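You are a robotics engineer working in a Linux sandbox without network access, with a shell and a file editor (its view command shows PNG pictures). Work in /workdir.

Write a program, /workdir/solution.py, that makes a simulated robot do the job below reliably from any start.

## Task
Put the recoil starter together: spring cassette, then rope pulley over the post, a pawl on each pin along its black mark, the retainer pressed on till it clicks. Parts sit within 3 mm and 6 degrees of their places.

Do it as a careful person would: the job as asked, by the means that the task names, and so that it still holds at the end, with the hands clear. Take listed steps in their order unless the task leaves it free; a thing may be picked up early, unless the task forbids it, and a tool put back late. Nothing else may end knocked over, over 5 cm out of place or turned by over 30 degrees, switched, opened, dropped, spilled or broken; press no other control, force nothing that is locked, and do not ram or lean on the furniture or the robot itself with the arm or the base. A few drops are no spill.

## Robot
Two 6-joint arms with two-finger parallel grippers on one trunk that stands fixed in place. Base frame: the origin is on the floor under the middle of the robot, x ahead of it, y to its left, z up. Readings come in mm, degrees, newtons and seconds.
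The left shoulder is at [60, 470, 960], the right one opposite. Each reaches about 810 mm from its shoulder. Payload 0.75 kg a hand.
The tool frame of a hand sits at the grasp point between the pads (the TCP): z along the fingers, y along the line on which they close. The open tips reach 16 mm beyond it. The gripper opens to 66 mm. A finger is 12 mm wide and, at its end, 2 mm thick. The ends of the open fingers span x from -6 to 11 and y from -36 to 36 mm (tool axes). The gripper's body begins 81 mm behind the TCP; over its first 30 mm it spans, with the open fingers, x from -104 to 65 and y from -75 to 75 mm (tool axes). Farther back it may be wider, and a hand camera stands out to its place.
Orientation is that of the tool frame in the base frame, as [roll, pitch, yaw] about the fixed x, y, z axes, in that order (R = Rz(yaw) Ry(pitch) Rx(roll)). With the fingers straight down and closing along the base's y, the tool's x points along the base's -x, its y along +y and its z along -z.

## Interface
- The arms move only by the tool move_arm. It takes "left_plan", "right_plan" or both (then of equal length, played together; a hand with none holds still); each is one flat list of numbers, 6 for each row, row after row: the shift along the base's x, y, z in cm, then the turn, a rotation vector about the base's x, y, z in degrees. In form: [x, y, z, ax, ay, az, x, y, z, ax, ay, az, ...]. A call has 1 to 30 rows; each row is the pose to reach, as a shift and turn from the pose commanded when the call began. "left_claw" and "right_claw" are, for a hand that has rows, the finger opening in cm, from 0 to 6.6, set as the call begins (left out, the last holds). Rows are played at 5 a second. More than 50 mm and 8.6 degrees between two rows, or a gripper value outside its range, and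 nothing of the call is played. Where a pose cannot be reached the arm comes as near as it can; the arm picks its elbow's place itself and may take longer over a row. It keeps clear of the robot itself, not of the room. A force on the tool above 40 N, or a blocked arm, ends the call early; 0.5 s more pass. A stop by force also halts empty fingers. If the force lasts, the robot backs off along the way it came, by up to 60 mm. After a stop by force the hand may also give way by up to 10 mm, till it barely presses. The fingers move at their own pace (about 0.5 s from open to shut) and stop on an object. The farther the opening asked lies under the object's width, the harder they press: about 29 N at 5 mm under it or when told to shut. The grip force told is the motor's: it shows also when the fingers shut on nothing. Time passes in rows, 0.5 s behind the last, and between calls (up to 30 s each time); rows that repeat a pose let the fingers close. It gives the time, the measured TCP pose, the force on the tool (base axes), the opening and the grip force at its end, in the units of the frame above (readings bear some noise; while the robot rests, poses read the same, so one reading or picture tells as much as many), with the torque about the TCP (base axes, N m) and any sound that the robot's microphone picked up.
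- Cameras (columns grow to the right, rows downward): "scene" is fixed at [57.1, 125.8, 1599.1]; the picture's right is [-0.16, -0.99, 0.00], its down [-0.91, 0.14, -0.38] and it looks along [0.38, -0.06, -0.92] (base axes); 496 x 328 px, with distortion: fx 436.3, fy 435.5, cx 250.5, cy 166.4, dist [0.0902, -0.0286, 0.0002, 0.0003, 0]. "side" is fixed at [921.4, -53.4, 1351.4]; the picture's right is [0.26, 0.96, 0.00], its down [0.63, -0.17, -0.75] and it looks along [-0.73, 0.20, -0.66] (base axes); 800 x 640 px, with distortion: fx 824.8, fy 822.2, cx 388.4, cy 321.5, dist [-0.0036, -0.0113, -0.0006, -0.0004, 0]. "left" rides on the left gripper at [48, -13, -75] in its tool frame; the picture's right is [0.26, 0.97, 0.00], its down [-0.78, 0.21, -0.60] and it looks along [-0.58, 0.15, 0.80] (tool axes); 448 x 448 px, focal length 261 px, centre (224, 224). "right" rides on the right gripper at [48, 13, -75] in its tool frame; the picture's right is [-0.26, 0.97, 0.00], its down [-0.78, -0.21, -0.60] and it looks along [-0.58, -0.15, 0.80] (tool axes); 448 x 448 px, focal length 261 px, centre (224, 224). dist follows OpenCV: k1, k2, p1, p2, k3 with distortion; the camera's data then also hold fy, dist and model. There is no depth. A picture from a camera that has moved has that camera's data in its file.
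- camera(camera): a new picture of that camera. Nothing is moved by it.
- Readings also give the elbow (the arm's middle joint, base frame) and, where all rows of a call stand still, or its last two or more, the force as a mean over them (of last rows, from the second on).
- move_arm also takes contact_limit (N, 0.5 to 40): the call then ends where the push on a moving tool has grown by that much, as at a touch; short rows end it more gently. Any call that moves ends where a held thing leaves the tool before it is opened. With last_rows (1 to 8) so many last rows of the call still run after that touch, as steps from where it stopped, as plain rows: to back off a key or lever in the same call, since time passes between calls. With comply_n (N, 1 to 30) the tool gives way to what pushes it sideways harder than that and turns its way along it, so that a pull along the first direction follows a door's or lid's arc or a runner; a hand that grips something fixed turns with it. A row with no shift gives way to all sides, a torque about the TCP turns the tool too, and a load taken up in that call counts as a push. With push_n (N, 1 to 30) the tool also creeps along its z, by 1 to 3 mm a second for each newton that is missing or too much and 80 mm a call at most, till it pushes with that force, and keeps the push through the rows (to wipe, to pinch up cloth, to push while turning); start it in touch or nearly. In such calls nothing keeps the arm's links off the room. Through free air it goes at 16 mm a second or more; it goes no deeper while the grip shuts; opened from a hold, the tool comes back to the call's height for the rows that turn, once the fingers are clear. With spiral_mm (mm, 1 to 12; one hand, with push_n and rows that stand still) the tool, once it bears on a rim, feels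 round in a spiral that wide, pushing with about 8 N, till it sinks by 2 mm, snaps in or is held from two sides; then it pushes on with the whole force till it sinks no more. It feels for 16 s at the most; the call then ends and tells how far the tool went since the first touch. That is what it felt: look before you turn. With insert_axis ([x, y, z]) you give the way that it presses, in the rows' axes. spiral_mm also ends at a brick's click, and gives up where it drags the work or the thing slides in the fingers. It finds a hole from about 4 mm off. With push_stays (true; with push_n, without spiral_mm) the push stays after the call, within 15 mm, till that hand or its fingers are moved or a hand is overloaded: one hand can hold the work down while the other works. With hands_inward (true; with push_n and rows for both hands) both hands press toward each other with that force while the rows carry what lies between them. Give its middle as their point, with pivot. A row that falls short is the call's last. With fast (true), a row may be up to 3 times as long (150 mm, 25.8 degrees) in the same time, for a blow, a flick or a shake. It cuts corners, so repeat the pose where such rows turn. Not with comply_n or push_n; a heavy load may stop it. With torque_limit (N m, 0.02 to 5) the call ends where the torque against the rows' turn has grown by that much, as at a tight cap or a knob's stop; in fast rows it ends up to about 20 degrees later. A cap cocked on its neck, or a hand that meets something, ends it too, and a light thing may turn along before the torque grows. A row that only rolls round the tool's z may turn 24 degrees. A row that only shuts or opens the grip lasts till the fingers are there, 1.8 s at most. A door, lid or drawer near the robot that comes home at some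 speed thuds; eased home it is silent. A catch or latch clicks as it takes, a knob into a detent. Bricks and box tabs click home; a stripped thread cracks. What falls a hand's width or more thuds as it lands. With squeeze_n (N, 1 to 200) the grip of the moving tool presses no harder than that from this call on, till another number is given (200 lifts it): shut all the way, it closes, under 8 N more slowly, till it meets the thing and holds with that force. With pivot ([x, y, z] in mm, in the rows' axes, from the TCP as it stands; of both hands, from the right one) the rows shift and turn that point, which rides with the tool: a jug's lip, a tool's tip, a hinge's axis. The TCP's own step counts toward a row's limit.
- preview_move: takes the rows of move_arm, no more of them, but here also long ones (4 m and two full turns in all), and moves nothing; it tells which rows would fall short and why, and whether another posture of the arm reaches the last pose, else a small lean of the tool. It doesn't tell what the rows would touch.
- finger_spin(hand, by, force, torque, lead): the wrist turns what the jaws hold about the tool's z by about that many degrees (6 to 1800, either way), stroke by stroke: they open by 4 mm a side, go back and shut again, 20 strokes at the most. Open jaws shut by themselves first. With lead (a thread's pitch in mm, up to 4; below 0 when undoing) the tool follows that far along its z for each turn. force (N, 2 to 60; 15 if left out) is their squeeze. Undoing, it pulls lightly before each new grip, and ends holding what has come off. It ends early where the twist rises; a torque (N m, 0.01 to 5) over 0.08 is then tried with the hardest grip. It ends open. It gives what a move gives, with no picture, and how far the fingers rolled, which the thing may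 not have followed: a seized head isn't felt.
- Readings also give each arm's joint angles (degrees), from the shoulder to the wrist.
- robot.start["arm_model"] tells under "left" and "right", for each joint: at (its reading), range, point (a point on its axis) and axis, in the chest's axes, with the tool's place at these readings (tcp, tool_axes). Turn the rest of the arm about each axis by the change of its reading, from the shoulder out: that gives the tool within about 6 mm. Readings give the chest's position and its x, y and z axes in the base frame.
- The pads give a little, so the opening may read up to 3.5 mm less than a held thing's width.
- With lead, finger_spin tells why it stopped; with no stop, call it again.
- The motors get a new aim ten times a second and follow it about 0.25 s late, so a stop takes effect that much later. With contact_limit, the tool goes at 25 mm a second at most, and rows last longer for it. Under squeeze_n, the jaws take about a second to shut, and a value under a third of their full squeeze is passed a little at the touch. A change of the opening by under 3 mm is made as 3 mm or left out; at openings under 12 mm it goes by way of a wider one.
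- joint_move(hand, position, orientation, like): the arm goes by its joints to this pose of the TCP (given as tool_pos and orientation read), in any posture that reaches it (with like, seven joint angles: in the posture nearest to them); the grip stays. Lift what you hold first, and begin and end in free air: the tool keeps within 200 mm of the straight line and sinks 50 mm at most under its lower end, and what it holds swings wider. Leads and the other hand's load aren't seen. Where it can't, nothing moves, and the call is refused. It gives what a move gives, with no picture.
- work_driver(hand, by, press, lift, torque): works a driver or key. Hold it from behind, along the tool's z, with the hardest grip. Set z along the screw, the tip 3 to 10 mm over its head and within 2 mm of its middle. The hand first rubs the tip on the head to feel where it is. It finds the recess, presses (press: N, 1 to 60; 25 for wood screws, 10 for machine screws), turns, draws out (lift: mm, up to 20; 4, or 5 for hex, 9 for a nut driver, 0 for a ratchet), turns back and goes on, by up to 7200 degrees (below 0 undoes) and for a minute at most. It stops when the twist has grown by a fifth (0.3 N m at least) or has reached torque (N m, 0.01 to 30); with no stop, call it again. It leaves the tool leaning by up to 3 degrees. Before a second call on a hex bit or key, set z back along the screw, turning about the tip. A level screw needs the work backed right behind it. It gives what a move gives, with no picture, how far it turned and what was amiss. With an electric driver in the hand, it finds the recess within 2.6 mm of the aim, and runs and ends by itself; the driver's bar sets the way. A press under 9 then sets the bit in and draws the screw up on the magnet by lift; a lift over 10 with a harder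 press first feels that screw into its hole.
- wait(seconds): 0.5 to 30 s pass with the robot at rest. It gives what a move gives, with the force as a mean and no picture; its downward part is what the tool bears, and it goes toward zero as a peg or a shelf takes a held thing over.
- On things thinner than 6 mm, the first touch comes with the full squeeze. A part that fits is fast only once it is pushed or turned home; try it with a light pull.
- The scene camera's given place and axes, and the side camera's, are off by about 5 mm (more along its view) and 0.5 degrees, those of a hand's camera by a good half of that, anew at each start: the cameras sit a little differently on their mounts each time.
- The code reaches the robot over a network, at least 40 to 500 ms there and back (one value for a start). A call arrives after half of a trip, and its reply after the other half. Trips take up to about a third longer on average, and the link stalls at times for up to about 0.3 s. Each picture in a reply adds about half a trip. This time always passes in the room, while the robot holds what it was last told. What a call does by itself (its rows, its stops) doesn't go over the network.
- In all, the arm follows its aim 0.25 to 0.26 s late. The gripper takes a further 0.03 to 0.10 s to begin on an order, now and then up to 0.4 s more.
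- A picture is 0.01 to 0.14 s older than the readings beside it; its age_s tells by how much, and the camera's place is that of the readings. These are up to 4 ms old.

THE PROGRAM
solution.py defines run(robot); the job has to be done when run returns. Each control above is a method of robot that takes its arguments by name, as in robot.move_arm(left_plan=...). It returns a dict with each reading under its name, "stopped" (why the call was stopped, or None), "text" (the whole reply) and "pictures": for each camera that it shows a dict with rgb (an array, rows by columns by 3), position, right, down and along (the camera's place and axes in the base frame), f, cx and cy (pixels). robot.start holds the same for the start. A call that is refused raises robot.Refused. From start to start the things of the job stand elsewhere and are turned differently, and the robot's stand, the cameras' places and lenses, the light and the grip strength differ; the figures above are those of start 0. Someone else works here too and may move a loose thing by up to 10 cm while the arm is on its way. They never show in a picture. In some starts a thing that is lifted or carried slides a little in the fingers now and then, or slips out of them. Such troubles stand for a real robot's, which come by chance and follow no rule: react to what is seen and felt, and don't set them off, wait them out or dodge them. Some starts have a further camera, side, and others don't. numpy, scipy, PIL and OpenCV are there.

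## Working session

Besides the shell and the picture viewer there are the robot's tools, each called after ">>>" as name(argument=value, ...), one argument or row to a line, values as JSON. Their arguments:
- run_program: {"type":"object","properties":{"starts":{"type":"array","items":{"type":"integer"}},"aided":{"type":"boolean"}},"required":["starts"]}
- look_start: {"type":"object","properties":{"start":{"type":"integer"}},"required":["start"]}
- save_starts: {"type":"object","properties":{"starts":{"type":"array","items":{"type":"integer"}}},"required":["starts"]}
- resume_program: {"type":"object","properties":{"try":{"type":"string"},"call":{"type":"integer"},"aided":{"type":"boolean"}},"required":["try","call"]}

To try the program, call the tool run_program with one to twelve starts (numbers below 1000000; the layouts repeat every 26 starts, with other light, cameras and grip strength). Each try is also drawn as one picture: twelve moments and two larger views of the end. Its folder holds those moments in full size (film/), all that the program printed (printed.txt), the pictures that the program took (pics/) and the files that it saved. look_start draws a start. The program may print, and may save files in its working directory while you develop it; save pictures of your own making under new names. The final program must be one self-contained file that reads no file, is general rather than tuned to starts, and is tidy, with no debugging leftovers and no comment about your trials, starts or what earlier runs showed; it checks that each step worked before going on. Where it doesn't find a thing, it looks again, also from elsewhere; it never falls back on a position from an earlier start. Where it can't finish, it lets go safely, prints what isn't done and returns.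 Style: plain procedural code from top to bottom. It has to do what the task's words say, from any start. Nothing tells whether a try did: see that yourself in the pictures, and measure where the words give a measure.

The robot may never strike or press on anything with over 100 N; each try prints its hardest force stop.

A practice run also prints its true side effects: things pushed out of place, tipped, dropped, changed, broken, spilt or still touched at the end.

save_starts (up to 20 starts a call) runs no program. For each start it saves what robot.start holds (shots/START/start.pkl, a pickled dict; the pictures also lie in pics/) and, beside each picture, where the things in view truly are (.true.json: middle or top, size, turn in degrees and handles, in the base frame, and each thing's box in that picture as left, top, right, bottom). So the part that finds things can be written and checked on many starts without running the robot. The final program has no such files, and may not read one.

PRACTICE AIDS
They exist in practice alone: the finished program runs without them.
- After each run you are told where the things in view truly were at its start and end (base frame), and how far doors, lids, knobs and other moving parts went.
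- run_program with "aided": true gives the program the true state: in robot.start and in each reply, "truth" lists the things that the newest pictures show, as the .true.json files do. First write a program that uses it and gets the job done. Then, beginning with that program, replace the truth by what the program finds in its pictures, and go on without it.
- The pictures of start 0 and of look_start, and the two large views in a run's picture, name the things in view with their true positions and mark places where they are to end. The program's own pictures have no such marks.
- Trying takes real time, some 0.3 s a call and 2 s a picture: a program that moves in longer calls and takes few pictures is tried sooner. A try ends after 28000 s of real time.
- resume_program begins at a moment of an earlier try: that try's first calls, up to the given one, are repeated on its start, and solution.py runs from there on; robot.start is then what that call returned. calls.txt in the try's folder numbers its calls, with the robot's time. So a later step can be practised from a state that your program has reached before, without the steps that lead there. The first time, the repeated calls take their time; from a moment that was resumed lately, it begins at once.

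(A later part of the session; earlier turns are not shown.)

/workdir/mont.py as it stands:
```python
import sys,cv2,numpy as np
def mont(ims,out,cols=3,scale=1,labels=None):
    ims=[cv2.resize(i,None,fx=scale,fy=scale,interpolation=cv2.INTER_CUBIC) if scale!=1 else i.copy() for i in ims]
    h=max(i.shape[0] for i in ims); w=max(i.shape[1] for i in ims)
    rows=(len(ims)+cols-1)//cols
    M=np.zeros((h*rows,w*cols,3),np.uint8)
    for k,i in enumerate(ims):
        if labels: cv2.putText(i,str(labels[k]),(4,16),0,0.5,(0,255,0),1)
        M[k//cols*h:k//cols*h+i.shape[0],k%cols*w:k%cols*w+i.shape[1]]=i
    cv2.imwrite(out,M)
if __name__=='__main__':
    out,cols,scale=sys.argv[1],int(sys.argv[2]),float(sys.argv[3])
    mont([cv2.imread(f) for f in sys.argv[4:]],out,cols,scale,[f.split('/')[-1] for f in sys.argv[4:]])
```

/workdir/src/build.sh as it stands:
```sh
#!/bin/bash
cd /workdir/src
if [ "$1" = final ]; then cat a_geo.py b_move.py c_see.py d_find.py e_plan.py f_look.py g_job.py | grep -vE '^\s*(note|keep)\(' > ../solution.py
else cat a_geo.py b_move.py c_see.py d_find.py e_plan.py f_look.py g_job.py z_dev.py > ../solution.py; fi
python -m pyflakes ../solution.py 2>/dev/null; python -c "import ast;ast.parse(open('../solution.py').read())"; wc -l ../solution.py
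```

```bash
cd /workdir && cat src/e_plan.py src/f_look.py
```

```text
# ------------------------------------------------------------------ keeping clear

BEAM_FRONT, BEAM_TOP = 192.0, 836.0     # the robot's own crossbeam


def box_points(*spans):
    axes = [np.linspace(low, high, int((high - low) / 18) + 2) for low, high in spans]
    points = np.array(list(product(*axes)))
    return points[((points == points.min(0)) | (points == points.max(0))).sum(1) > 1]


HAND_POINTS = np.vstack([
    box_points((-32, 27), (-78, 78), (-115, -72)), box_points((-105, -55), (-25, 25), (-140, -86)),
    box_points((36, 64), (-24, 24), (-100, -72)),
    [(*point, z) for point in ring(45, 12)[0] for z in range(-120, -240, -25)]])
FINGER_POINTS = np.vstack([np.linspace(FINGER[a], FINGER[b], 5) for a, b in ((0, 3), (0, 6), (1, 4), (2, 5))]
                          + [box_points((-30, 27), (0, 30), (-70, -50))])


def cylinders(things):
    """What the things take up, as rows of x, y, radius and top."""
    return np.array([(*carry_points(thing.pose, (x, y, 0))[:2], radius, thing.pose[2, 3] + top)
                     for thing in things if thing.pose is not None
                     for x, y, radius, _, top in BODY[thing.kind]]).reshape(-1, 4)


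def others(world, thing):
    return [other for other in world.things if other is not thing]


def hand_points(opening, load=None):
    """Points on the hand, in the tool frame; load is a held thing's kind and pose there."""
    finger = FINGER_POINTS + (0, opening / 2, 0)
    points = [HAND_POINTS, finger, finger * (1, -1, 1)]
    if load:
        for x, y, radius, bottom, _ in BODY[load[0]]:
            points.append(carry_points(load[1], np.c_[ring(radius, 12)[0] + (x, y), [bottom] * 12]))
    return np.vstack(points)


def clearance(world, tool, points, solids):
    """The least gap between the hand and the solids, the clutter, the bench and the robot's beam."""
    points = carry_points(tool, points)
    gap = min(np.maximum(points[:, 0] - BEAM_FRONT, np.abs(points[:, 2] - BEAM_TOP + 30) - 30).min(),
              points[:len(HAND_POINTS), 2].min() - BENCH_HEIGHT)
    solids = np.vstack([solids, world.clutter])
    solids = solids[norm(solids[:, :2] - tool[:2, 3], axis=1) < solids[:, 2] + 220]
    if len(solids):
        beside = np.hypot(points[:, :1] - solids[:, 0], points[:, 1:2] - solids[:, 1]) - solids[:, 2]
        gap = min(gap, np.maximum(beside, points[:, 2:] - solids[:, 3]).min())
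    return gap


def strain(arm, tool):
    """How awkward a pose is for the arm; infinite where it cannot be taken."""
    q = joints_for(arm, tool)
    if (q < JOINT_LOW).any() or (q > JOINT_HIGH).any():
        return np.inf
    tilt = 180 - lean_of(tool)
    return (tilt / 20) ** 2 + (q[5] / 120) ** 2 + (q[3] / 40) ** 2 + max(0, 1 - (q[2] - 27) / 15)


def cost(world, arm, tool, points, solids):
    """Strain, plus a price for coming near anything."""
    price = strain(arm, tool)
    if price < np.inf:
        gap = clearance(world, tool, points, solids)
        price += 4 * max(0, 1 - gap / 25) ** 2 if gap > 3 else np.inf
    return price


def within_reach(arm, tool):
    """The pose, drawn toward the shoulder if it lies too far out."""
    wrist = tool[:3, 3] - HAND * tool[:3, 2] - SHOULDER[arm.side]
    room = np.sqrt(max(WRIST_REACH ** 2 - wrist[2] ** 2, 0))
    return pose((*wrist[:2] * min(0, room / norm(wrist[:2]) - 1), 0)) @ tool


def travel(world, arm, goal):
    """Go to a pose by a way that keeps the hand and its load clear of everything."""
    start = tool_of(arm)
    points = hand_points(arm.opening, arm.grasp and (arm.grasp.thing.kind, arm.grasp.pose))
    solids = cylinders(others(world, arm.grasp and arm.grasp.thing))
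    margin = min(14, *(clearance(world, tool, points, solids) - 2 for tool in (start, goal)))
    chance, best = np.random.default_rng(0), (-np.inf, None)
    for attempt in range(200):
        height = max(start[2, 3], goal[2, 3]) + (15 * attempt if attempt < 8 else chance.uniform(0, 200))
        stops = [raised(tool, height - tool[2, 3]) for tool in (start, goal)]
        if attempt >= 8:
            shift = pose((*chance.normal(0, 70, 2), 0))
            stops = [stops[0], *[shift @ stop for stop in stops if chance.random() < 0.7], stops[1]]
        stops = [within_reach(arm, stop) for stop in stops]
        stops = [stop for stop in stops if min(norm(stop - start), norm(stop - goal)) > 1] + [goal]
        tools = [tool for a, b in zip([start] + stops, stops) for tool in line(arm.side, a, b)]
        if min(joints_for(arm, tool)[2] for tool in tools) < min(20, arm.joints[2] - 1):
            continue
        best = max(best, (min(clearance(world, tool, points, solids) for tool in tools), stops),
                   key=lambda way: way[0])
        if best[0] >= margin:
            break
    if best[0] < min(margin, 2):
        raise Failure(f"no free way for the {arm.side} arm")
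    arm.parked = False
    move(arm, *best[1])


def park(world, arm):
    if not arm.parked:
        out = np.sign(SHOULDER[arm.side][1])
        travel(world, arm, pose((380, out * 580, 1080), 0, 180))
        arm.parked = True


# ------------------------------------------------------------------ keeping track of things

ON_BENCH = (10, 10, 1.0, 0.7, 0.7, 10)
ALL_YAWS = {"housing": range(-6, 9, 3), "pulley": range(-90, 90, 9), "pawl": range(-180, 180, 12)}
NEAR_YAWS = {"housing": range(-6, 9, 3), "pulley": range(-12, 13, 6), "pawl": range(-18, 19, 6)}
RADIUS = {"housing": 66, "cassette": 28, "pulley": 39, "pawl": 15, "retainer": 21}
CLUTTER = {"bottle": [(42, 194)], "funnel": [(50, 25), (34, 55), (14, 102)], "carton": [(72, 74)]}
SEEN = 0.55                 # share of a thing's edges that a picture has to confirm


def new_world(robot):
    """Each thing has a pose, if known. A seated part also has its base and its place on that."""
    things = [SimpleNamespace(kind=kind, pose=None, base=None, place=None, measured=False, home=None)
              for kind in ("housing", "cassette", "pulley", "pawl", "pawl", "retainer")]
    return SimpleNamespace(robot=robot, arms=[new_arm(robot, side) for side in SHOULDER], things=things,
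                           housing=things[0], pulley=things[2], clutter=np.zeros((0, 4)), misses=[], stands=[])


def loose(world, kind):
    held = [arm.grasp.thing for arm in world.arms if arm.grasp]
    return [thing for thing in world.things
            if thing.kind == kind and thing.base is None and all(thing is not other for other in held)]


def seated(world):
    return [thing for thing in world.things if thing.base is not None]


def place_housing(world, frame):
    """Note the housing's pose, and with it those of the parts on it."""
    world.housing.pose, world.housing.measured = frame, True
    for thing in seated(world):
        thing.pose = thing.base.pose @ thing.place


def distance(arm, spot):
    return norm(spot[:2] - SHOULDER[arm.side][:2])


def handiest_arm(world, spot):
    return min(world.arms, key=lambda arm: distance(arm, spot) - 90 * arm.calibrated)


def use(world, arm):
    """Get the other arm out of the way, and this one calibrated."""
    if not arm.calibrated:
        calibrate(world, arm)
    for other in world.arms:
        if other is not arm:
            park(world, other)


def sweep(world):
    """Pictures of the hands' cameras from high over the bench."""
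    pictures = []
    for arm in world.arms:
        out = np.sign(SHOULDER[arm.side][1])
        for x, y, yaw in ((300, 330, -40), (330, 150, -30), (440, 150, -30), (440, 150, -110)):
            travel(world, arm, pose((x, out * y, 960), out * yaw, 190))
            pictures.append(hand_picture(arm))
        park(world, arm)
    return pictures


def survey(world, thorough=False):
    """Find the housing, the clutter and the loose parts from afar, with the arms out of the way."""
    for arm in world.arms:
        park(world, arm)
    fixed = [prepare(world.robot.camera(camera=name)["pictures"][name])
             for name in ("scene", "side") if name in world.robot.start["pictures"]]
    pictures = fixed + (sweep(world) if thorough else [])
    housing = world.housing
    sightings = [(picture, spot) for picture in pictures
                 for _, spot in peaks(likeness(picture, "housing"), 100, 0.8, 1)]
    if not sightings:
        if thorough:
            raise Failure("the housing is not to be seen")
        return survey(world, True)
    picture, spot = sightings[0]
    if not (housing.measured and norm(spot - housing.pose[:2, 3]) < 28):
        place_housing(world, pose((*spot, BENCH_HEIGHT), handle_yaw(picture, spot)))
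        housing.measured = False
    for picture, spot in sightings:
        if norm(housing.pose[:2, 3] - spot) < 45:
            picture.camera = pose((*housing.pose[:2, 3] - spot, 0)) @ picture.camera

    free = within(housing.pose[:2, 3], 430) & ~within(housing.pose[:2, 3], 72)
    votes = [clutter_likeness(behind(picture, ("housing", housing.pose))) for picture in fixed]
    world.clutter, apart_from = np.zeros((0, 4)), ~within(housing.pose[:2, 3], 95)
    for name, shape in CLUTTER.items():
        for _, spot in peaks(sum(vote[name] for vote in votes) * apart_from, 100, 0.15, 2 if name == "carton" else 1):
            world.clutter = np.vstack([world.clutter, [(*spot, r, BENCH_HEIGHT + top) for r, top in shape]])
            apart_from &= ~within(spot, 100)
            free &= ~within(spot, 45)
            note(' clutter', name, spot, _)

    for kind in ("pulley", "retainer", "cassette", "pawl"):
        scores = np.max([likeness(picture, kind) * (0.75 if k else 1) for k, picture in enumerate(pictures)], 0)
        for missed, spot in world.misses:
            scores[within(spot, 22)] *= 0.6 if missed == kind else 1
        for thing in loose(world, kind):
            found = peaks(scores * free, 25, 0.1, 1)
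            note(' survey', kind, found)
            thing.pose, thing.measured = pose((*found[0][1], BENCH_HEIGHT)) if found else None, False
            if found:
                free &= ~within(found[0][1], RADIUS[kind] + 5)


def viewpoint(world, arm, spot, turn=0, back=55, height=85):
    """An easy pose from which the arm's camera sees a spot. turn is counted from the
    direction in which the arm reaches out to the spot."""
    yaw = bearing(spot - SHOULDER[arm.side][:2]) + turn
    points, solids, options = hand_points(WIDE_OPEN), cylinders(world.things), []
    for aside, tilt, farther in product(range(-150, 180, 30), range(-30, 40, 10), (0, 40, 80, 130, 190)):
        place = spot - (back + farther) * heading(yaw + aside)
        tool = pose((*place, arm.bench + height + 0.45 * farther), yaw + aside, 180 - tilt)
        _, down, depth = carry_points(inv(tool @ arm.mount), (*spot, arm.bench))
        price = strain(arm, tool) / 3 + (aside / 45) ** 2 + farther / 40 + 12 * (down / depth - 0.1) ** 2
        if price < np.inf and -0.5 < down / depth < 0.6:
            options.append((price, tool))
    for _, tool in sorted(options, key=lambda option: option[0]):
        if clearance(world, tool, points, solids) > 14:
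            return tool
    raise Failure(f"the {arm.side} camera cannot get a view of {np.round(spot)}")


def look_at(world, arm, spot, *view):
    travel(world, arm, viewpoint(world, arm, spot, *view))
    if arm.opening < WIDE_OPEN - 1:
        set_opening(arm, WIDE_OPEN)
    return hand_picture(arm)


def sight_housing(world, picture, doubt, anywhere=False):
    """The housing's pose in a picture, or None. It is sought where it was, then farther off."""
    known = world.housing.pose
    guesses, best = [known], (None, 0)
    if anywhere:
        scores = likeness(picture, "housing") * within(known[:2, 3], 170)
        guesses += [pose((*spot, known[2, 3] + rise), yaw_of(known))
                    for _, spot in peaks(scores, 60, 0.3, 2) for rise in (0, -9, 9)]
    for guess in guesses:
        parts = [(thing.kind, guess @ inv(known) @ thing.pose) for thing in seated(world)]
        found = wide_fit(behind(picture, *parts), "housing", guess, 14, doubt, NEAR_YAWS["housing"])
        best = best_fit([best, found])
        if best[1] > 0.8:
            break
    note('  housing q', best[1], to_vector(inv(known) @ best[0]) if best[1] else '')
    return best[0] if best[1] > SEEN + 0.08 else None


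def solve_arm(arm, mount, views):
    """Fit the arm's joint offsets, its camera's mount and the housing's pose to its views,
    each of them joint angles and the housing's pose in the camera. Gives that pose and the misfit."""
    spread = np.array([0.2, 0.4, 0.4, 3, 3, 3, 0.5, 0.5, 0.7, 0.3, 0.3, 0.3])
    first = level(forward(arm.side, views[0][0]) @ mount @ views[0][1])

    def errors(x):
        camera, housing, result = mount @ from_vector(x[6:12]), first @ pose(x[12:15], x[15]), []
        for q, seen in views:
            error = to_vector(inv(housing) @ forward(arm.side, q + x[:6]) @ camera @ seen)
            error[5] = (error[5] + 7.5) % 15 - 7.5
            result += [*error / (0.3, 0.3, 0.4, 0.15, 0.15, 0.15) * 190 / norm(seen[:3, 3])]
        return np.r_[result, x[:12] / spread]

    solution = least_squares(errors, np.zeros(16))
    housing = first @ pose(solution.x[12:15], solution.x[15])
    arm.offsets, arm.mount, arm.bench = solution.x[:6], mount @ from_vector(solution.x[6:12]), housing[2, 3]
    return housing, np.abs(solution.fun[:-12]).max()


def calibrate(world, arm):
    """Learn how the hand truly stands, from views of the housing from several sides."""
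    for other in world.arms:
        if other is not arm:
            park(world, other)
    pictures, views = [], []
    for view in [(0, 85, 130), (65, 60, 100), (-65, 60, 100), (0, 45, 90)] * 3:
        picture = look_at(world, arm, world.housing.pose[:2, 3], *view)
        keep('cal', arm, picture)
        pictures.append(picture)
        seen = sight_housing(world, picture, (20, 20, 20, 4, 4, 10), anywhere=True)
        if seen is None:
            survey(world)
            continue
        mount, quality = find_mount(arm, pictures[-4:])
        mount = mount if quality > 0.6 else arm.given_mount
        views.append((arm.joints, inv(picture.camera) @ seen))
        housing, misfit = solve_arm(arm, mount, views)
        if misfit > 4:
            views = views[-1:]
            housing, misfit = solve_arm(arm, mount, views)
        place_housing(world, housing)
        note('view', len(views), arm.offsets, housing[:3, 3], yaw_of(housing), 'misfit', misfit)
        if len(views) >= 4 and quality > 0.6:
            arm.calibrated = True
            return
    raise Failure(f"the {arm.side} camera has not seen the housing well enough")


def find_housing(world):
    """Find the housing from afar, measure it from near by, and survey the bench from it."""
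    survey(world)
    arm = handiest_arm(world, world.housing.pose[:2, 3])
    if arm.calibrated:
        picture = look_at(world, arm, world.housing.pose[:2, 3], 0, 85, 130)
        seen = sight_housing(world, picture, (20, 20, 2, 1, 1, 10), anywhere=True)
        if seen is None:
            raise Failure("the housing is not where it was")
        place_housing(world, level(seen))
    else:
        calibrate(world, arm)
    survey(world)


def sight_loose(world, arm, picture, kind, near):
    """The loose part of a kind that a picture shows nearest to a spot, or None."""
    scores = likeness(picture, kind) * within(near, 140)
    for thing in world.things:
        if thing.pose is not None and (thing is world.housing or thing.measured and thing.kind != kind):
            scores[within(thing.pose[:2, 3], RADIUS[thing.kind])] = 0
    spots = [spot for _, spot in peaks(scores, 22, 0.45, 3)]
    for spot in sorted(spots, key=lambda spot: norm(spot - near)) + [near]:
        found, quality = wide_fit(picture, kind, pose((*spot, arm.bench)), 12, ON_BENCH, ALL_YAWS.get(kind, (0,)))
        note('  sight', kind, spot, quality, found[:3, 3], yaw_of(found))
        if quality > SEEN:
            thing = min(loose(world, kind), key=lambda t: 100 if t.pose is None else apart(t.pose, found))
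            thing.pose, thing.measured = level(found), True
            return thing
    return None


def find(world, kind):
    """A loose part of this kind, with its pose measured from near by."""
    for attempt in range(5):
        known = [thing for thing in loose(world, kind) if thing.pose is not None]
        if known:
            thing = min(known, key=lambda t: apart(t.pose, world.housing.pose) - 1000 * t.measured)
            if thing.measured:
                return thing
            spot = thing.pose[:2, 3]
            arm = handiest_arm(world, spot)
            use(world, arm)
            for turn in (0, 60, -60)[:2 + (attempt > 0)]:
                picture = look_at(world, arm, spot, turn)
                keep('see_' + kind, arm, picture)
                thing = sight_loose(world, arm, picture, kind, spot)
                if thing:
                    return thing
            world.misses.append((kind, spot))
        survey(world, thorough=attempt % 2 == 1)
    raise Failure(f"the {kind} is not to be found")
```

```bash
cd /workdir && cat src/g_job.py src/z_dev.py; cat dv.py; cat summary.txt | head -60
```

```text
# ------------------------------------------------------------------ planning

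# For each part: its seat's height in the housing, and how far over the seat its hole gets tight.
SEAT = {"cassette": 4.0, "pulley": 14.0, "pawl": 37.0, "retainer": 47.0}
ENTRY = {"cassette": 42.0, "pulley": 32.0, "pawl": 9.0, "retainer": 8.0}
HOVER = 64.0                # things are carried this high, over the housing's post


def grips(kind, to_seat=True):
    """Ways to hold a part: the tool's pose on it, the opening to come with, the width held.
    A pawl is seated lengthwise, for want of room; to be moved it may be held across."""
    x, z, opening, width = {"cassette": (0, 1.5, 66, 54.4), "pulley": (0, 14.5, 66, 52.0),
                            "pawl": (7.7, 1.5, 46, 25.6), "retainer": (0, 4.0, 42, 20.5)}[kind]
    holds = [(x, spin, opening, width) for spin in ((90, -90) if kind == "pawl" else range(0, 360, 15))]
    if kind == "pawl" and not to_seat:
        holds += [(1.5, spin + skew, 34, 10.5) for spin in (0, 180) for skew in (0, -25, 25)]
    return [SimpleNamespace(pose=pose((x, 0, z + 5 * abs(np.sin(np.radians(tilt)))), spin, 180 - tilt) @ pose(-FINGERTIP),
                            opening=opening, width=width, tilt=tilt)
            for x, spin, opening, width in holds for tilt in range(-40, 55, 5)]


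def seats(world, kind):
    """Where a part may go: its base, and its place on that."""
    if kind != "pawl":
        return [(world.housing, pose((0, 0, SEAT[kind]), yaw)) for yaw in range(0, 360, 15)]
    taken = [thing.place for thing in seated(world) if thing.kind == "pawl"]
    return [(world.pulley, pin) for pin in PINS if all(apart(pin, place) > 10 for place in taken)]


def seat_price(world, arm, frame, grip, solids):
    """The cost of holding a part at its seat; the camera judges best from straight above."""
    return cost(world, arm, frame @ grip.pose, HAND_POINTS, solids) + ((grip.tilt + 26) / 45) ** 2


def seat_options(world, arm, thing):
    """For each grip that will do, the easiest seat: price, grip, base and place."""
    solids, options, known = cylinders(others(world, thing)), [], {}
    places = [(base, place, base.pose @ place) for base, place in seats(world, thing.kind)]
    sequel = [0] * len(places)
    if thing.kind == "pulley":
        sequel = [min(50, *(seat_price(world, other, frame @ PINS[0], grip, solids)
                            for other in world.arms for grip in grips("pawl")[::2])) for _, _, frame in places]
    for grip in grips(thing.kind):
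        prices = []
        for (_, _, frame), extra in zip(places, sequel):
            key = tuple(np.round(frame @ grip.pose, 2).ravel())
            if key not in known:
                known[key] = seat_price(world, arm, frame, grip, solids)
            prices.append(known[key] + 2 * extra)
        if min(prices) < np.inf:
            options.append((min(prices) - 2 * min(sequel), grip, *places[np.argmin(prices)][:2]))
    return options


def pick_price(world, arm, thing, grip):
    solids = cylinders(others(world, thing))
    on_assembly = apart(thing.pose, world.housing.pose) < 25
    points = HAND_POINTS if on_assembly else hand_points(grip.opening)
    return cost(world, arm, thing.pose @ grip.pose, points, solids) + 0.7 * (not arm.calibrated)


def free_spots(world, thing):
    """Spots with room for a part, where the bench is known to be: between the things on it."""
    corners = [other.pose[:2, 3] for other in world.things if other.pose is not None] + world.stands
    hull = cv2.convexHull(np.array(corners + list(world.clutter[:3, :2]), np.float32))
    solids = np.vstack([cylinders(others(world, thing)), world.clutter])
    return [spot for spot in GRID[::10, ::10].reshape(-1, 2)
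            if cv2.pointPolygonTest(hull, tuple(map(float, spot)), True) > RADIUS[thing.kind] - 15
            and (norm(solids[:, :2] - spot, axis=1) - solids[:, 2]).min() > RADIUS[thing.kind] + 28]


def resting_place(world, arm):
    """Where an arm can put back what it holds: where that came from, or near there."""
    thing, grasp = arm.grasp.thing, arm.grasp
    points, solids = hand_points(grasp.width + 16, (thing.kind, grasp.pose)), cylinders(others(world, thing))
    home = thing.home[:2, 3]
    frames = [pose((*spot, arm.bench), yaw_of(thing.home) + turn)
              for spot in [home] + sorted(free_spots(world, thing), key=lambda spot: norm(spot - home))[:40]
              for turn in range(0, 360, 30)]
    return min(frames, key=lambda frame: cost(world, arm, frame @ inv(grasp.pose), points, solids)
               + norm(frame[:2, 3] - home) / 30)


def plan_relay(world, thing, endings):
    """The easiest way to set a part down where an arm can take it on to its seat."""
    solids, spots, best = cylinders(others(world, thing)), free_spots(world, thing), (np.inf,)
    for arm, (finisher, options) in product(world.arms, endings):
        picks = sorted(((pick_price(world, arm, thing, grip), grip) for grip in grips(thing.kind, False)),
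                       key=lambda pick: pick[0])[:12]
        options = sorted(options, key=lambda option: option[0])[:12]
        if not options or picks[0][0] + options[0][0] > best[0]:
            continue
        spots.sort(key=lambda spot: max(distance(arm, spot) - 40, distance(finisher, spot), 480)
                   + 0.1 * norm(spot - thing.pose[:2, 3]))
        for spot, yaw in product(spots[:12:2], range(0, 360, 20)):
            frame = pose((*spot, arm.bench), yaw)
            first, grip = min(((price + strain(arm, frame @ grip.pose), grip) for price, grip in picks),
                              key=lambda leg: leg[0])
            second, last = min(((option[0] + strain(finisher, frame @ option[1].pose), option[1])
                                for option in options), key=lambda leg: leg[0])
            price = first / 2 + min(second, 30 + distance(finisher, spot) / 20) + 0.7 * (not finisher.calibrated)
            if price < best[0] and all(clearance(world, frame @ hold.pose, hand_points(hold.opening), solids) > 10
                                       for hold in (grip, last)):
                best = price, arm, grip, None, frame
    return best


def plan(world, thing):
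    """The next move of a part: arm, grip, base and place; without a base, a stop on the bench."""
    endings = [(arm, seat_options(world, arm, thing)) for arm in world.arms]
    moves = [(price + pick_price(world, arm, thing, grip), arm, grip, base, place)
             for arm, options in endings for price, grip, base, place in options]
    best = min(moves, key=lambda option: option[0], default=(np.inf,))
    easiest = min([option[0] for _, options in endings for option in options], default=np.inf)
    if best[0] > easiest + 6:
        relay = plan_relay(world, thing, endings)
        note(' direct', best[0], 'relay', relay[0], 'easiest', easiest)
        best = relay if relay[0] + 3 < best[0] else best
    if best[0] == np.inf:
        raise Failure(f"no arm can bring the {thing.kind} to its seat")
    note('PLAN', thing.kind, best[0], best[1].side, 'tilt', best[2].tilt, 'w', best[2].width, 'relay' if best[3] is None else 'seat', best[4][:2, 3], joints_for(best[1], thing.pose @ best[2].pose))
    return best[1:]


# ------------------------------------------------------------------ handling a part

def held_pose(arm):
    return tool_of(arm) @ arm.grasp.pose


def holding(arm):
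    return arm.grasp is not None and abs(arm.opening - arm.grasp.width) < 4


def rise(arm, height=HOVER):
    """Lift the fingertips, or the underside of what they hold, to a height over the bench."""
    tool = tool_of(arm)
    lowest = held_pose(arm)[2, 3] if arm.grasp else carry_points(tool, FINGERTIP)[2] - 2
    if arm.bench + height - lowest > 3:
        move(arm, raised(tool, arm.bench + height - lowest), step=9)


def take(world, arm, thing, grip):
    """Come down on a part, looking on the way, grip it and lift it."""
    thing.measured = False
    set_opening(arm, grip.opening)
    travel(world, arm, raised(thing.pose @ grip.pose, max(35, arm.bench + HOVER - thing.pose[2, 3])))
    floor = thing.pose[2, 3] if apart(thing.pose, world.housing.pose) < RADIUS["housing"] else arm.bench
    for height, span in ((22, 14), (6, 5)):
        picture = behind(hand_picture(arm), ("post", world.housing.pose))
        keep('over_' + thing.kind, arm, picture)
        found, quality = wide_fit(picture, thing.kind, raised(thing.pose, floor - thing.pose[2, 3]), span,
                                  ON_BENCH, NEAR_YAWS.get(thing.kind, (0,)))
        note('  over', quality, to_vector(inv(thing.pose) @ found), found[2, 3] - floor)
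        if quality < SEEN:
            raise Failure(f"the {thing.kind} is not where it was")
        thing.pose = level(found)
        goal = thing.pose @ grip.pose
        move(arm, raised(goal, height + 10), raised(goal, height), step=8)
        settle(arm, raised(goal, height), across=1.0, upright=2, rounds=6)
    lower(arm, goal, FINGERTIP, beyond=0, press=3.5)
    note('  grip at', miss(arm, arm.joints, goal, FINGERTIP))
    in_hand = inv(tool_of(arm)) @ thing.pose
    in_hand[1, 3] = (inv(grip.pose))[1, 3]
    for _ in range(2):
        set_opening(arm, 0)
    arm.grasp = SimpleNamespace(thing=thing, pose=in_hand, prior=in_hand, width=grip.width)
    if apart(thing.pose, world.housing.pose) > RADIUS["housing"]:
        thing.home = thing.pose
        world.stands.append(thing.pose[:2, 3])
    note('  width', arm.opening)
    if not holding(arm):
        raise Failure(f"the fingers have missed the {thing.kind}")
    rise(arm)
    picture = hand_picture(arm)
    keep('held_' + thing.kind, arm, picture)
    sight_held(arm, picture)


def sight_held(arm, picture):
    """Measure how the part lies in the fingers; it may have slid."""
    grasp, tool = arm.grasp, tool_of(arm)
    kind = grasp.thing.kind
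    if not holding(arm):
        raise Failure(f"the {kind} has slipped out of the fingers")
    found, quality = close_fit(picture, kind, tool @ grasp.prior, (1.5, 1.5, 0.7, 1, 1, 4))
    slid = best_fit([wide_fit(picture, kind, raised(tool @ grasp.prior, drop), 6, (5, 5, 4, 8, 8, 12),
                              NEAR_YAWS.get(kind, (0,))) for drop in (0, -4)])
    note('  held', quality, to_vector(inv(tool @ grasp.prior) @ found), 'loose', slid[1], to_vector(inv(tool @ grasp.prior) @ slid[0]))
    if slid[1] > quality + 0.12:
        found, quality = slid
        grasp.prior = inv(tool) @ found
    if quality < 0.4:
        keep('heldbad_' + kind, arm, picture)
        raise Failure(f"the {kind} lies badly in the fingers")
    grasp.pose = inv(tool) @ found


def sight_assembly(world, arm, picture):
    """Measure the housing and, once it is on, the pulley, which turns freely."""
    housing = sight_housing(world, picture, (8, 8, 1, 0.5, 0.5, 5))
    if housing is None:
        world.housing.measured = False
        raise Failure("the housing is not where it was")
    place_housing(world, level(housing, 46))
    pulley = world.pulley
    if pulley.base is None:
        return
    pawls = [thing for thing in seated(world) if thing.kind == "pawl"]
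    clear = behind(picture, ("post", world.housing.pose))
    found, quality = wide_fit(behind(clear, *[("pawl", pawl.pose) for pawl in pawls]), "pulley", pulley.pose,
                              1.2, (1, 1, 0.7, 0.5, 0.5, 8), (0,) if pawls else range(-12, 13, 3))
    found = level(found, 23)
    note('  pulley q', quality, to_vector(inv(pulley.pose) @ found))
    for pawl in pawls[:1]:
        guess = found @ pawl.place
        seen, clarity = wide_fit(clear, "pawl", guess, 3.6, (3, 3, 0.5, 0.5, 0.5, 6), range(-9, 10, 3))
        if clarity > SEEN:
            turn = [bearing(carry_points(inv(found) @ frame, (3, 0, 0))) for frame in (seen, guess)]
            found = found @ pose(yaw=wrap(turn[0] - turn[1]))
            note('  by pawl', clarity, wrap(turn[0] - turn[1]))
    if quality > SEEN:
        pulley.place = inv(world.housing.pose) @ found
        place_housing(world, world.housing.pose)


def aim(world, arm, base, place):
    """From one picture of both the part and its seat: the tool pose at which it sits."""
    picture, kind = hand_picture(arm), arm.grasp.thing.kind
    keep('aim_' + kind, arm, picture)
    sight_held(arm, picture)
    sight_assembly(world, arm, behind(picture, (kind, held_pose(arm))))
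    target = base.pose @ place
    if kind != "pawl":
        target = pose(target[:3, 3], yaw_of(held_pose(arm)))
    return target @ inv(arm.grasp.pose)


def release(arm):
    """Open the fingers and lift them away."""
    relax(arm)
    thing, opening = arm.grasp.thing, min(WIDE_OPEN, arm.grasp.width + 16)
    thing.pose, thing.measured, arm.grasp = level(held_pose(arm)), False, None
    set_opening(arm, opening)
    rise(arm, max(HOVER, thing.pose[2, 3] - arm.bench + 30))


def put_down(world, arm, frame):
    """Set the held part on the bench."""
    goal = frame @ inv(arm.grasp.pose)
    travel(world, arm, raised(goal, HOVER))
    move(arm, raised(goal, 8), step=9)
    lower(arm, goal, arm.grasp.pose[:3, 3], beyond=4, press=4)
    release(arm)


def insert(world, arm, base, place):
    """Line the held part up over its post or pin and let it down; if it catches, try again."""
    kind = arm.grasp.thing.kind
    travel(world, arm, raised(base.pose @ place @ inv(arm.grasp.pose), ENTRY[kind] + 21))
    goal = aim(world, arm, base, place)
    move(arm, raised(goal, ENTRY[kind] + 13), step=6)
    settle(arm, raised(goal, ENTRY[kind] + 13), arm.grasp.pose[:3, 3], across=1.2, upright=2)
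    for along, across in ((0, 0), (0, 0), (0.9, 0), (-0.9, 0), (0, 0.9), (0, -0.9), (1.8, 0), (-1.8, 0)):
        shift = pose(pose(yaw=yaw_of(goal))[:3, :3] @ (along, across, ENTRY[kind] + 3.5))
        for _ in range(4):
            move(arm, shift @ goal, step=3)
            settle(arm, shift @ goal, arm.grasp.pose[:3, 3], across=0.4, upright=1.3)
            goal = aim(world, arm, base, place)
            error = miss(arm, arm.joints, shift @ goal, arm.grasp.pose[:3, 3])
            note('  lined', error)
            if norm(error[:2]) < 0.6 and norm(error[3:]) < 3:
                break
        height = lower(arm, goal, arm.grasp.pose[:3, 3], beyond=5, press=6)
        note('  LOWERED', kind, height)
        if height < (5 if kind == "retainer" else 2.5):
            return goal
        move(arm, raised(tool_of(arm), ENTRY[kind] + 3.5 - height), step=4, free=False)
        goal = aim(world, arm, base, place)
    raise Failure(f"the {kind} does not go on")


def turn_to_mark(world, arm, place):
    """Turn the held pawl on its pin until it lies along its mark."""
    relax(arm)
    for _ in range(4):
        error = miss(arm, arm.joints, aim(world, arm, world.pulley, place), arm.grasp.pose[:3, 3])[5]
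        note('  yaw error', error)
        if abs(error) < 1.5:
            return
        pin = pose(held_pose(arm)[:3, 3])
        move(arm, pin @ pose(yaw=error) @ inv(pin) @ tool_of(arm), step=3, free=False)


def press_home(arm, goal):
    """Press the held retainer down until it clicks."""
    for force in (18, 24, 30):
        send(arm, [arm.command] * 20, push_n=force, insert_axis=[0, 0, -1])
        heard = arm.reply["text"]
        note('  push', force, -miss(arm, arm.joints, goal, arm.grasp.pose[:3, 3]), heard[heard.find('heard'):][:60])
        if "snap" in heard or "click" in heard:
            return True
    return False


def check_seat(world, arm, thing, base, place):
    """Look at a part that has been let go. It counts as seated only if it lies at its place."""
    picture = hand_picture(arm)
    keep('after_' + thing.kind, arm, picture)
    sight_assembly(world, arm, behind(picture, (thing.kind, thing.pose)))
    target = base.pose @ place if thing.kind == "pawl" else pose((base.pose @ place)[:3, 3], yaw_of(thing.pose))
    found, quality = wide_fit(behind(picture, ("post", world.housing.pose)) if thing.kind == "pawl" else picture,
                              thing.kind, target, 4, (3, 3, 2, 1.5, 1.5, 8), NEAR_YAWS.get(thing.kind, (0,)))
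    error = to_vector(inv(target) @ found)
    note('  CHECK', thing.kind, quality, error)
    if quality < SEEN - 0.1:
        raise Failure(f"the {thing.kind} is not to be seen at its place")
    thing.pose, thing.measured = level(found), True
    if norm(error[:3]) > 2.7 or norm(error[3:5]) > 4 or thing.kind == "pawl" and abs(error[5]) > 3.5:
        raise Failure(f"the {thing.kind} does not lie at its place")
    thing.base, thing.place = base, inv(base.pose) @ thing.pose


# ------------------------------------------------------------------ the job

def recover(world):
    """After a mishap, put back what a hand still holds and lift the hands clear."""
    for arm in world.arms:
        if arm.parked:
            continue
        set_opening(arm, 0 if holding(arm) else min(WIDE_OPEN, arm.opening + 16))
        if holding(arm):
            rise(arm)
            if not world.housing.measured:
                survey(world)
            put_down(world, arm, resting_place(world, arm))
        arm.grasp = None
        rise(arm)


def install(world, kind):
    """Bring a part of this kind to its seat."""
    if not world.housing.measured:
        find_housing(world)
    for _ in range(4):
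        thing = find(world, kind)
        arm, grip, base, place = plan(world, thing)
        use(world, arm)
        take(world, arm, thing, grip)
        if base is not None:
            break
        put_down(world, arm, place)
    else:
        raise Failure(f"the {kind} cannot be brought within reach")
    goal = insert(world, arm, base, place)
    if kind == "pawl":
        turn_to_mark(world, arm, place)
    if kind == "retainer" and not press_home(arm, goal):
        raise Failure("the retainer does not click")
    release(arm)
    check_seat(world, arm, thing, base, place)


def run(robot):
    world = new_world(robot)
    steps, tries = ["cassette", "pulley", "pawl", "pawl", "retainer"], 0
    mishap = None
    while steps and tries < 6:
        try:
            if mishap:
                recover(world)
            install(world, steps[0])
            steps, tries, mishap = steps[1:], 0, None
        except (Failure, robot.Refused) as trouble:
            print(f"{steps[0]}: {trouble}")
            tries, mishap = tries + 1, trouble
    if mishap:
        recover(world)
    for arm in world.arms:
        park(world, arm)
    print("Not done: " + ", ".join(steps) if steps else "The starter is assembled.")


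import pickle, time, traceback
np.set_printoptions(precision=2, suppress=True, linewidth=200)
LOG, NOTES, T0 = [], [], time.time()
def note(*a):
    NOTES.append(' '.join(str(np.round(x, 2) if isinstance(x, (float, np.floating, np.ndarray)) else x) for x in a))
def keep(name, arm, picture):
    LOG.append((name, arm.side, SimpleNamespace(**{k: v for k, v in vars(picture).items() if k != 'channels'}), tool_of(arm), arm.opening, arm.grasp and arm.grasp.prior))
    note(f'  [{len(LOG) - 1} {name} t={arm.reply["time"]}]')
_run, _print = run, print
def print(*a):
    note('PRINT', *a); _print(str(a[0])[:110])
def run(robot):
    try:
        _run(robot)
    except Exception:
        note(traceback.format_exc()); raise
    finally:
        note('real', time.time() - T0, 'cpu', time.process_time())
        pickle.dump(LOG, open('log.pkl', 'wb')); open('notes.txt', 'w').write('\n'.join(NOTES) + '\n')
import sys,pickle,cv2,numpy as np
import solution as s
from solution import *
from mont import mont
from builtins import print
np.set_printoptions(precision=2,suppress=True,linewidth=200)
def log(run):
    import glob
    L=pickle.load(open(glob.glob(f'runs/{run}*/log.pkl')[0],'rb'))
    return L
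def full(p):
    r,g,b=cv2.split((p.rgb.astype(np.float32)/255)**2.2); p.channels=[(r+g+b)/3,r-(g+b)/2,r-2*b]; return p
def crop(p,items,centre=None,half=70,z=4,gam=.8):
    im=cv2.resize((255*(p.rgb[:,:,::-1]/255)**gam).astype(np.uint8),None,fx=z,fy=z,interpolation=cv2.INTER_CUBIC)
    for (kind,T),col in zip(items,[(0,255,0),(255,0,255),(255,255,0),(0,0,255)]):
        for u in edges_in_view(p,kind,T)[1]: cv2.circle(im,tuple(np.round(((u+.5)*z-.5)*16).astype(int)),16,col,-1,cv2.LINE_AA,4)
    c=project(p,items[0][1],[0,0,5]) if centre is None else centre
    x,y=np.clip(np.round(c).astype(int),half,448-half)
    return im[(y-half)*z:(y+half)*z,(x-half)*z:(x+half)*z].copy()
0 ['scene', 'right', 'left', 'side'] L [423.4, 299.4, 1035.3] [179.6, -1.0, 179.9] R [335.7, -108.0, 1021.0] [-179.0, -0.8, -179.7] chest [-0.0, -0.0, 960.0] scene [  57.1  125.8 1599.1] (328, 496, 3) 436
     starter housing [396.0, 106.0, 729.0] [128.0, 159.0, 55.0] -44.0 [702.0, 757.0]
     spring cassette [209.0, 95.0, 707.0] [56.0, 53.0, 10.0] 83.0 [702.0, 712.0]
     rope pulley [334.0, -50.0, 718.0] [78.0, 78.0, 32.0] -137.0 [702.0, 734.0]
     starter pawl [357.0, 202.0, 706.0] [12.0, 27.0, 9.0] 88.0 [702.0, 711.0]
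     starter pawl [516.0, 18.0, 706.0] [12.0, 27.0, 9.0] -47.0 [702.0, 711.0]
     retainer [391.0, 256.0, 709.0] [42.0, 40.0, 14.0] 139.0 [702.0, 716.0]
    other: [('fuel bottle cap', [389.0, 389.0], 896.0), ('fuel bottle', [389.0, 389.0], 892.0), ('funnel', [502.0, 304.0], 802.0), ('hose clips carton', [580.0, 148.0], 772.0), ('parts scale tare button', [558.0, 494.0], 0), ('measuring jug', [742.0, 361.0], 847.0)]
1 ['scene', 'right', 'left', 'side'] L [393.1, 140.9, 971.2] [179.1, -0.9, 179.8] R [381.0, -169.0, 960.6] [-179.1, -0.9, -179.8] chest [-0.0, 0.1, 960.3] scene [ 104.6 -199.3 1587.4] (328, 496, 3) 430
     starter housing [491.0, -20.0, 729.0] [128.0, 159.0, 55.0] -82.0 [702.0, 757.0]
     spring cassette [531.0, 141.0, 707.0] [56.0, 53.0, 10.0] 132.0 [702.0, 712.0]
     rope pulley [427.0, 139.0, 718.0] [78.0, 78.0, 32.0] 180.0 [702.0, 734.0]
     starter pawl [506.0, -179.0, 706.0] [12.0, 27.0, 9.0] 163.0 [702.0, 711.0]
     starter pawl [326.0, -109.0, 706.0] [12.0, 27.0, 9.0] -139.0 [702.0, 711.0]
     retainer [427.0, -149.0, 709.0] [42.0, 40.0, 14.0] 8.0 [702.0, 716.0]
    other: [('fuel bottle cap', [700.0, 150.0], 896.0), ('fuel bottle', [700.0, 150.0], 892.0), ('hose clips carton', [665.0, -155.0], 772.0), ('funnel', [720.0, 10.0], 802.0)]
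2 ['scene', 'right', 'left', 'side'] L [369.3, 195.0, 978.4] [179.1, -1.0, 179.9] R [449.8, -722.8, 927.9] [178.9, -1.6, 179.7] chest [0.1, -0.0, 959.8] scene [ 387.  -465.6 1830. ] (328, 496, 3) 438
     starter housing [426.0, 84.0, 729.0] [128.0, 159.0, 55.0] 118.0 [702.0, 757.0]
     spring cassette [486.0, 290.0, 707.0] [56.0, 53.0, 10.0] 56.0 [702.0, 712.0]
     rope pulley [569.0, 209.0, 718.0] [78.0, 78.0, 32.0] 179.0 [702.0, 734.0]
     starter pawl [584.0, 36.0, 706.0] [12.0, 27.0, 9.0] 159.0 [702.0, 711.0]
     starter pawl [506.0, -35.0, 706.0] [12.0, 27.0, 9.0] -57.0 [702.0, 711.0]
     retainer [520.0, -108.0, 709.0] [42.0, 40.0, 14.0] 59.0 [702.0, 716.0]
    other: [('fuel bottle cap', [530.0, 389.0], 896.0), ('fuel bottle', [530.0, 389.0], 892.0), ('funnel', [643.0, 304.0], 802.0), ('hose clips carton', [721.0, 148.0], 772.0)]
3 ['scene', 'right', 'left', 'side'] L [328.1, 132.0, 986.7] [178.9, -0.7, 179.9] R [357.5, -216.7, 1045.6] [-179.2, -0.7, -179.8] chest [0.0, 0.1, 959.9] scene [ 134.6 -122.1 1650.9] (328, 496, 3) 438
     starter housing [398.0, -92.0, 729.0] [128.0, 159.0, 55.0] -175.0 [702.0, 757.0]
     spring cassette [462.0, 54.0, 707.0] [56.0, 53.0, 10.0] -126.0 [702.0, 712.0]
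     rope pulley [258.0, 35.0, 718.0] [78.0, 78.0, 32.0] -117.0 [702.0, 734.0]
     starter pawl [407.0, 137.0, 706.0] [12.0, 27.0, 9.0] 22.0 [702.0, 711.0]
     starter pawl [377.0, 78.0, 706.0] [12.0, 27.0, 9.0] -24.0 [702.0, 711.0]
     retainer [434.0, -233.0, 709.0] [42.0, 40.0, 14.0] 90.0 [702.0, 716.0]
    other: [('fuel bottle cap', [600.0, 150.0], 896.0), ('fuel bottle', [600.0, 150.0], 892.0), ('hose clips carton', [565.0, -155.0], 772.0), ('funnel', [620.0, 10.0], 802.0)]
4 ['scene', 'right', 'left', 'side'] L [343.0, 82.3, 1015.5] [178.8, -0.8, 179.7] R [373.4, -263.5, 1033.0] [-179.3, -1.0, -179.9] chest [-0.1, -0.1, 960.1] scene [ 404.   -11.6 1642.3] (328, 496, 3) 378
     starter housing [439.0, -97.0, 729.0] [128.0, 159.0, 55.0] -91.0 [702.0, 757.0]
     spring cassette [532.0, 53.0, 707.0] [56.0, 53.0, 10.0] 2.0 [702.0, 712.0]
     rope pulley [367.0, 78.0, 718.0] [78.0, 78.0, 32.0] -40.0 [702.0, 734.0]
     starter pawl [320.0, -189.0, 706.0] [12.0, 27.0, 9.0] 157.0 [702.0, 711.0]
     starter pawl [300.0, -88.0, 706.0] [12.0, 27.0, 9.0] 152.0 [702.0, 711.0]
     retainer [391.0, -244.0, 709.0] [42.0, 40.0, 14.0] 112.0 [702.0, 716.0]
    other: [('fuel bottle cap', [650.0, 100.0], 896.0), ('hose clips carton', [615.0, -205.0], 772.0), ('fuel bottle', [650.0, 100.0], 892.0), ('funnel', [670.0, -40.0], 802.0)]
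5 ['scene', 'right', 'left', 'side'] L [354.6, 220.1, 998.2] [179.4, -0.9, 179.9] R [447.4, -726.6, 921.6] [178.9, -1.6, 179.9] chest [-0.0, -0.0, 960.0] scene [ 778.7   -6.1 1811.1] (328, 496, 3) 438
     starter housing [526.0, 116.0, 729.0] [128.0, 159.0, 55.0] -45.0 [702.0, 757.0]
     spring cassette [420.0, 298.0, 707.0] [56.0, 53.0, 10.0] 142.0 [702.0, 712.0]
     rope pulley [344.0, 173.0, 718.0] [78.0, 78.0, 32.0] 14.0 [702.0, 734.0]
     starter pawl [558.0, -26.0, 706.0] [12.0, 27.0, 9.0] -112.0 [702.0, 711.0]
     starter pawl [555.0, -90.0, 706.0] [12.0, 27.0, 9.0] 68.0 [702.0, 711.0]
     retainer [410.0, 57.0, 709.0] [42.0, 40.0, 14.0] 114.0 [702.0, 716.0]
    other: [('fuel bottle cap', [530.0, 389.0], 896.0), ('fuel bottle', [530.0, 389.0], 892.0), ('funnel', [643.0, 304.0], 802.0)]
6 ['scene', 'right', 'left', 'side'] L [402.4, 108.8, 956.6] [179.1, -0.9, 179.8] R [373.1, -186.3, 1019.4] [-179.2, -1.0, -179.8] chest [-0.0, -0.1, 959.9] scene [ 557.6 -120.4 1595.8] (328, 496, 3) 358
     starter housing [443.0, -69.0, 729.0] [128.0, 159.0, 55.0] -101.0 [702.0, 757.0]
     spring cassette [474.0, 106.0, 707.0] [56.0, 53.0, 10.0] 168.0 [702.0, 712.0]
     rope pulley [372.0, 96.0, 718.0] [78.0, 78.0, 32.0] -157.0 [702.0, 734.0]
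     starter pawl [571.0, 73.0, 706.0] [12.0, 27.0, 9.0] 45.0 [702.0, 711.0]
     starter pawl [444.0, -179.0, 706.0] [12.0, 27.0, 9.0] 160.0 [702.0, 711.0]
     retainer [574.0, -63.0, 709.0] [42.0, 40.0, 14.0] 73.0 [702.0, 716.0]
    other: [('fuel bottle cap', [650.0, 100.0], 896.0), ('fuel bottle', [650.0, 100.0], 892.0), ('hose clips carton', [615.0, -205.0], 772.0), ('funnel', [670.0, -40.0], 802.0)]
7 ['scene', 'right', 'left', 'side'] L [363.9, 205.2, 1004.2] [179.1, -0.9, 179.8] R [323.3, -141.8, 1004.5] [-179.0, -0.9, -179.8] chest [-0.0, -0.1, 959.9] scene [ 698.2   77.2 1613.2] (328, 496, 3) 371
     starter housing [505.0, -8.0, 729.0] [128.0, 159.0, 55.0] 44.0 [702.0, 757.0]
     spring cassette [614.0, -144.0, 707.0] [56.0, 53.0, 10.0] 24.0 [702.0, 712.0]
     rope pulley [330.0, 49.0, 718.0] [78.0, 78.0, 32.0] -58.0 [702.0, 734.0]
```

```bash
cd /workdir && sed -i 's/peaks(likeness(picture, "housing"), 100, 0.8, 1)/peaks(likeness(picture, "housing"), 100, 0.95, 1)/' src/f_look.py && src/build.sh && ls runs/014_start9 && cat runs/014_start9/printed.txt | tail -30; ls -la runs/014_start9/*.json 2>/dev/null
```

```text
1423 ../solution.py
calls.txt
film
film.png
log.pkl
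notes.txt
pics
printed.txt
solution.py
pawl: the housing is not where it was
pawl: the housing is not to be seen
pawl: the housing is not to be seen
pawl: the housing is not to be seen
pawl: the housing is not to be seen
pawl: the housing is not to be seen
Not done: pawl, retainer
```

>>> run_program(
  starts=[9,3],
)

```text
start 9: the program ran to its end; ended at 1226 s after 648 calls; force stops 0; side effects: none; picture: runs/015_start9/film.png
truly, at the start (base frame, mm): starter housing middle [485.0, 149.0, 729.0], turned -47.0 degrees; spring cassette middle [454.0, 307.0, 707.0], turned -83.0 degrees; rope pulley middle [351.0, 224.0, 718.0], turned -19.0 degrees; starter pawl middle [370.0, 95.0, 706.0], turned -168.0 degrees; starter pawl middle [563.0, -19.0, 706.0], turned -112.0 degrees; retainer middle [336.0, 358.0, 709.0], turned 96.0 degrees; fuel bottle cap middle [495.0, 424.0, 886.0], turned -45.0 degrees; fuel bottle middle [495.0, 424.0, 797.0], turned -45.0 degrees; funnel middle [608.0, 339.0, 752.0], turned -45.0 degrees
truly, at the end (base frame, mm): starter housing middle [489.0, 147.0, 729.0], turned -46.0 degrees; rope pulley middle [482.0, 140.0, 732.0], turned -46.0 degrees; starter pawl middle [466.0, 145.0, 743.0], turned 145.0 degrees; starter pawl middle [498.0, 133.0, 743.0], turned -34.0 degrees; retainer middle [482.0, 140.0, 756.0], turned 94.0 degrees; fuel bottle cap middle [495.0, 424.0, 886.0], turned -45.0 degrees; fuel bottle middle [495.0, 424.0, 797.0], turned -45.0 degrees; index card middle [495.0, 707.0, 703.0], turned -39.0 degrees
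truly, parts that move: parts scale tare button slides from 0 (shut) to 2 (open) mm: -0 at the start, -0 to -0 on the way, -0 at the end
retainer: the retainer does not lie at its place
retainer: the retainer is not where it was
retainer: the retainer is not to be found
retainer: the retainer is not to be found
retainer: the retainer is not to be found
retainer: the retainer is not to be found
Not done: retainer

start 3: the program ran to its end; ended at 858 s after 431 calls; force stops 0; side effects: none; picture: runs/015_start3/film.png
truly, at the start (base frame, mm): starter housing middle [398.0, -92.0, 729.0], turned -175.0 degrees; spring cassette middle [462.0, 54.0, 707.0], turned -126.0 degrees; rope pulley middle [258.0, 35.0, 718.0], turned -117.0 degrees; starter pawl middle [407.0, 137.0, 706.0], turned 22.0 degrees; starter pawl middle [377.0, 78.0, 706.0], turned -24.0 degrees; retainer middle [434.0, -233.0, 709.0], turned 90.0 degrees; fuel bottle cap middle [600.0, 150.0, 886.0], turned -90.0 degrees; fuel bottle middle [600.0, 150.0, 797.0], turned -90.0 degrees; hose clips carton middle [565.0, -155.0, 737.0], turned -76.0 degrees; funnel middle [620.0, 10.0, 752.0], turned -90.0 degrees
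truly, at the end (base frame, mm): starter housing middle [396.0, -88.0, 729.0], turned -174.0 degrees; rope pulley middle [395.0, -77.0, 732.0], turned -121.0 degrees; starter pawl middle [399.0, -55.0, 743.0], turned -24.0 degrees; starter pawl middle [398.0, -121.0, 710.0], turned -170.0 degrees; retainer middle [434.0, -233.0, 709.0], turned 90.0 degrees
truly, parts that move: parts scale tare button slides from 0 (shut) to 2 (open) mm: -0 at the start, -0 to -0 on the way, -0 at the end
pawl: the housing is not where it was
pawl: the left arm was stopped: stopped in row 4 (left hand): the held thing left the tool; the commanded pose
pawl: the pawl has slipped out of the fingers
pawl: the housing is not where it was
pawl: the left arm was stopped: stopped in row 22 (left hand): the held thing left the tool; the commanded pos
pawl: the pawl has slipped out of the fingers
Not done: pawl, pawl, retainer
```

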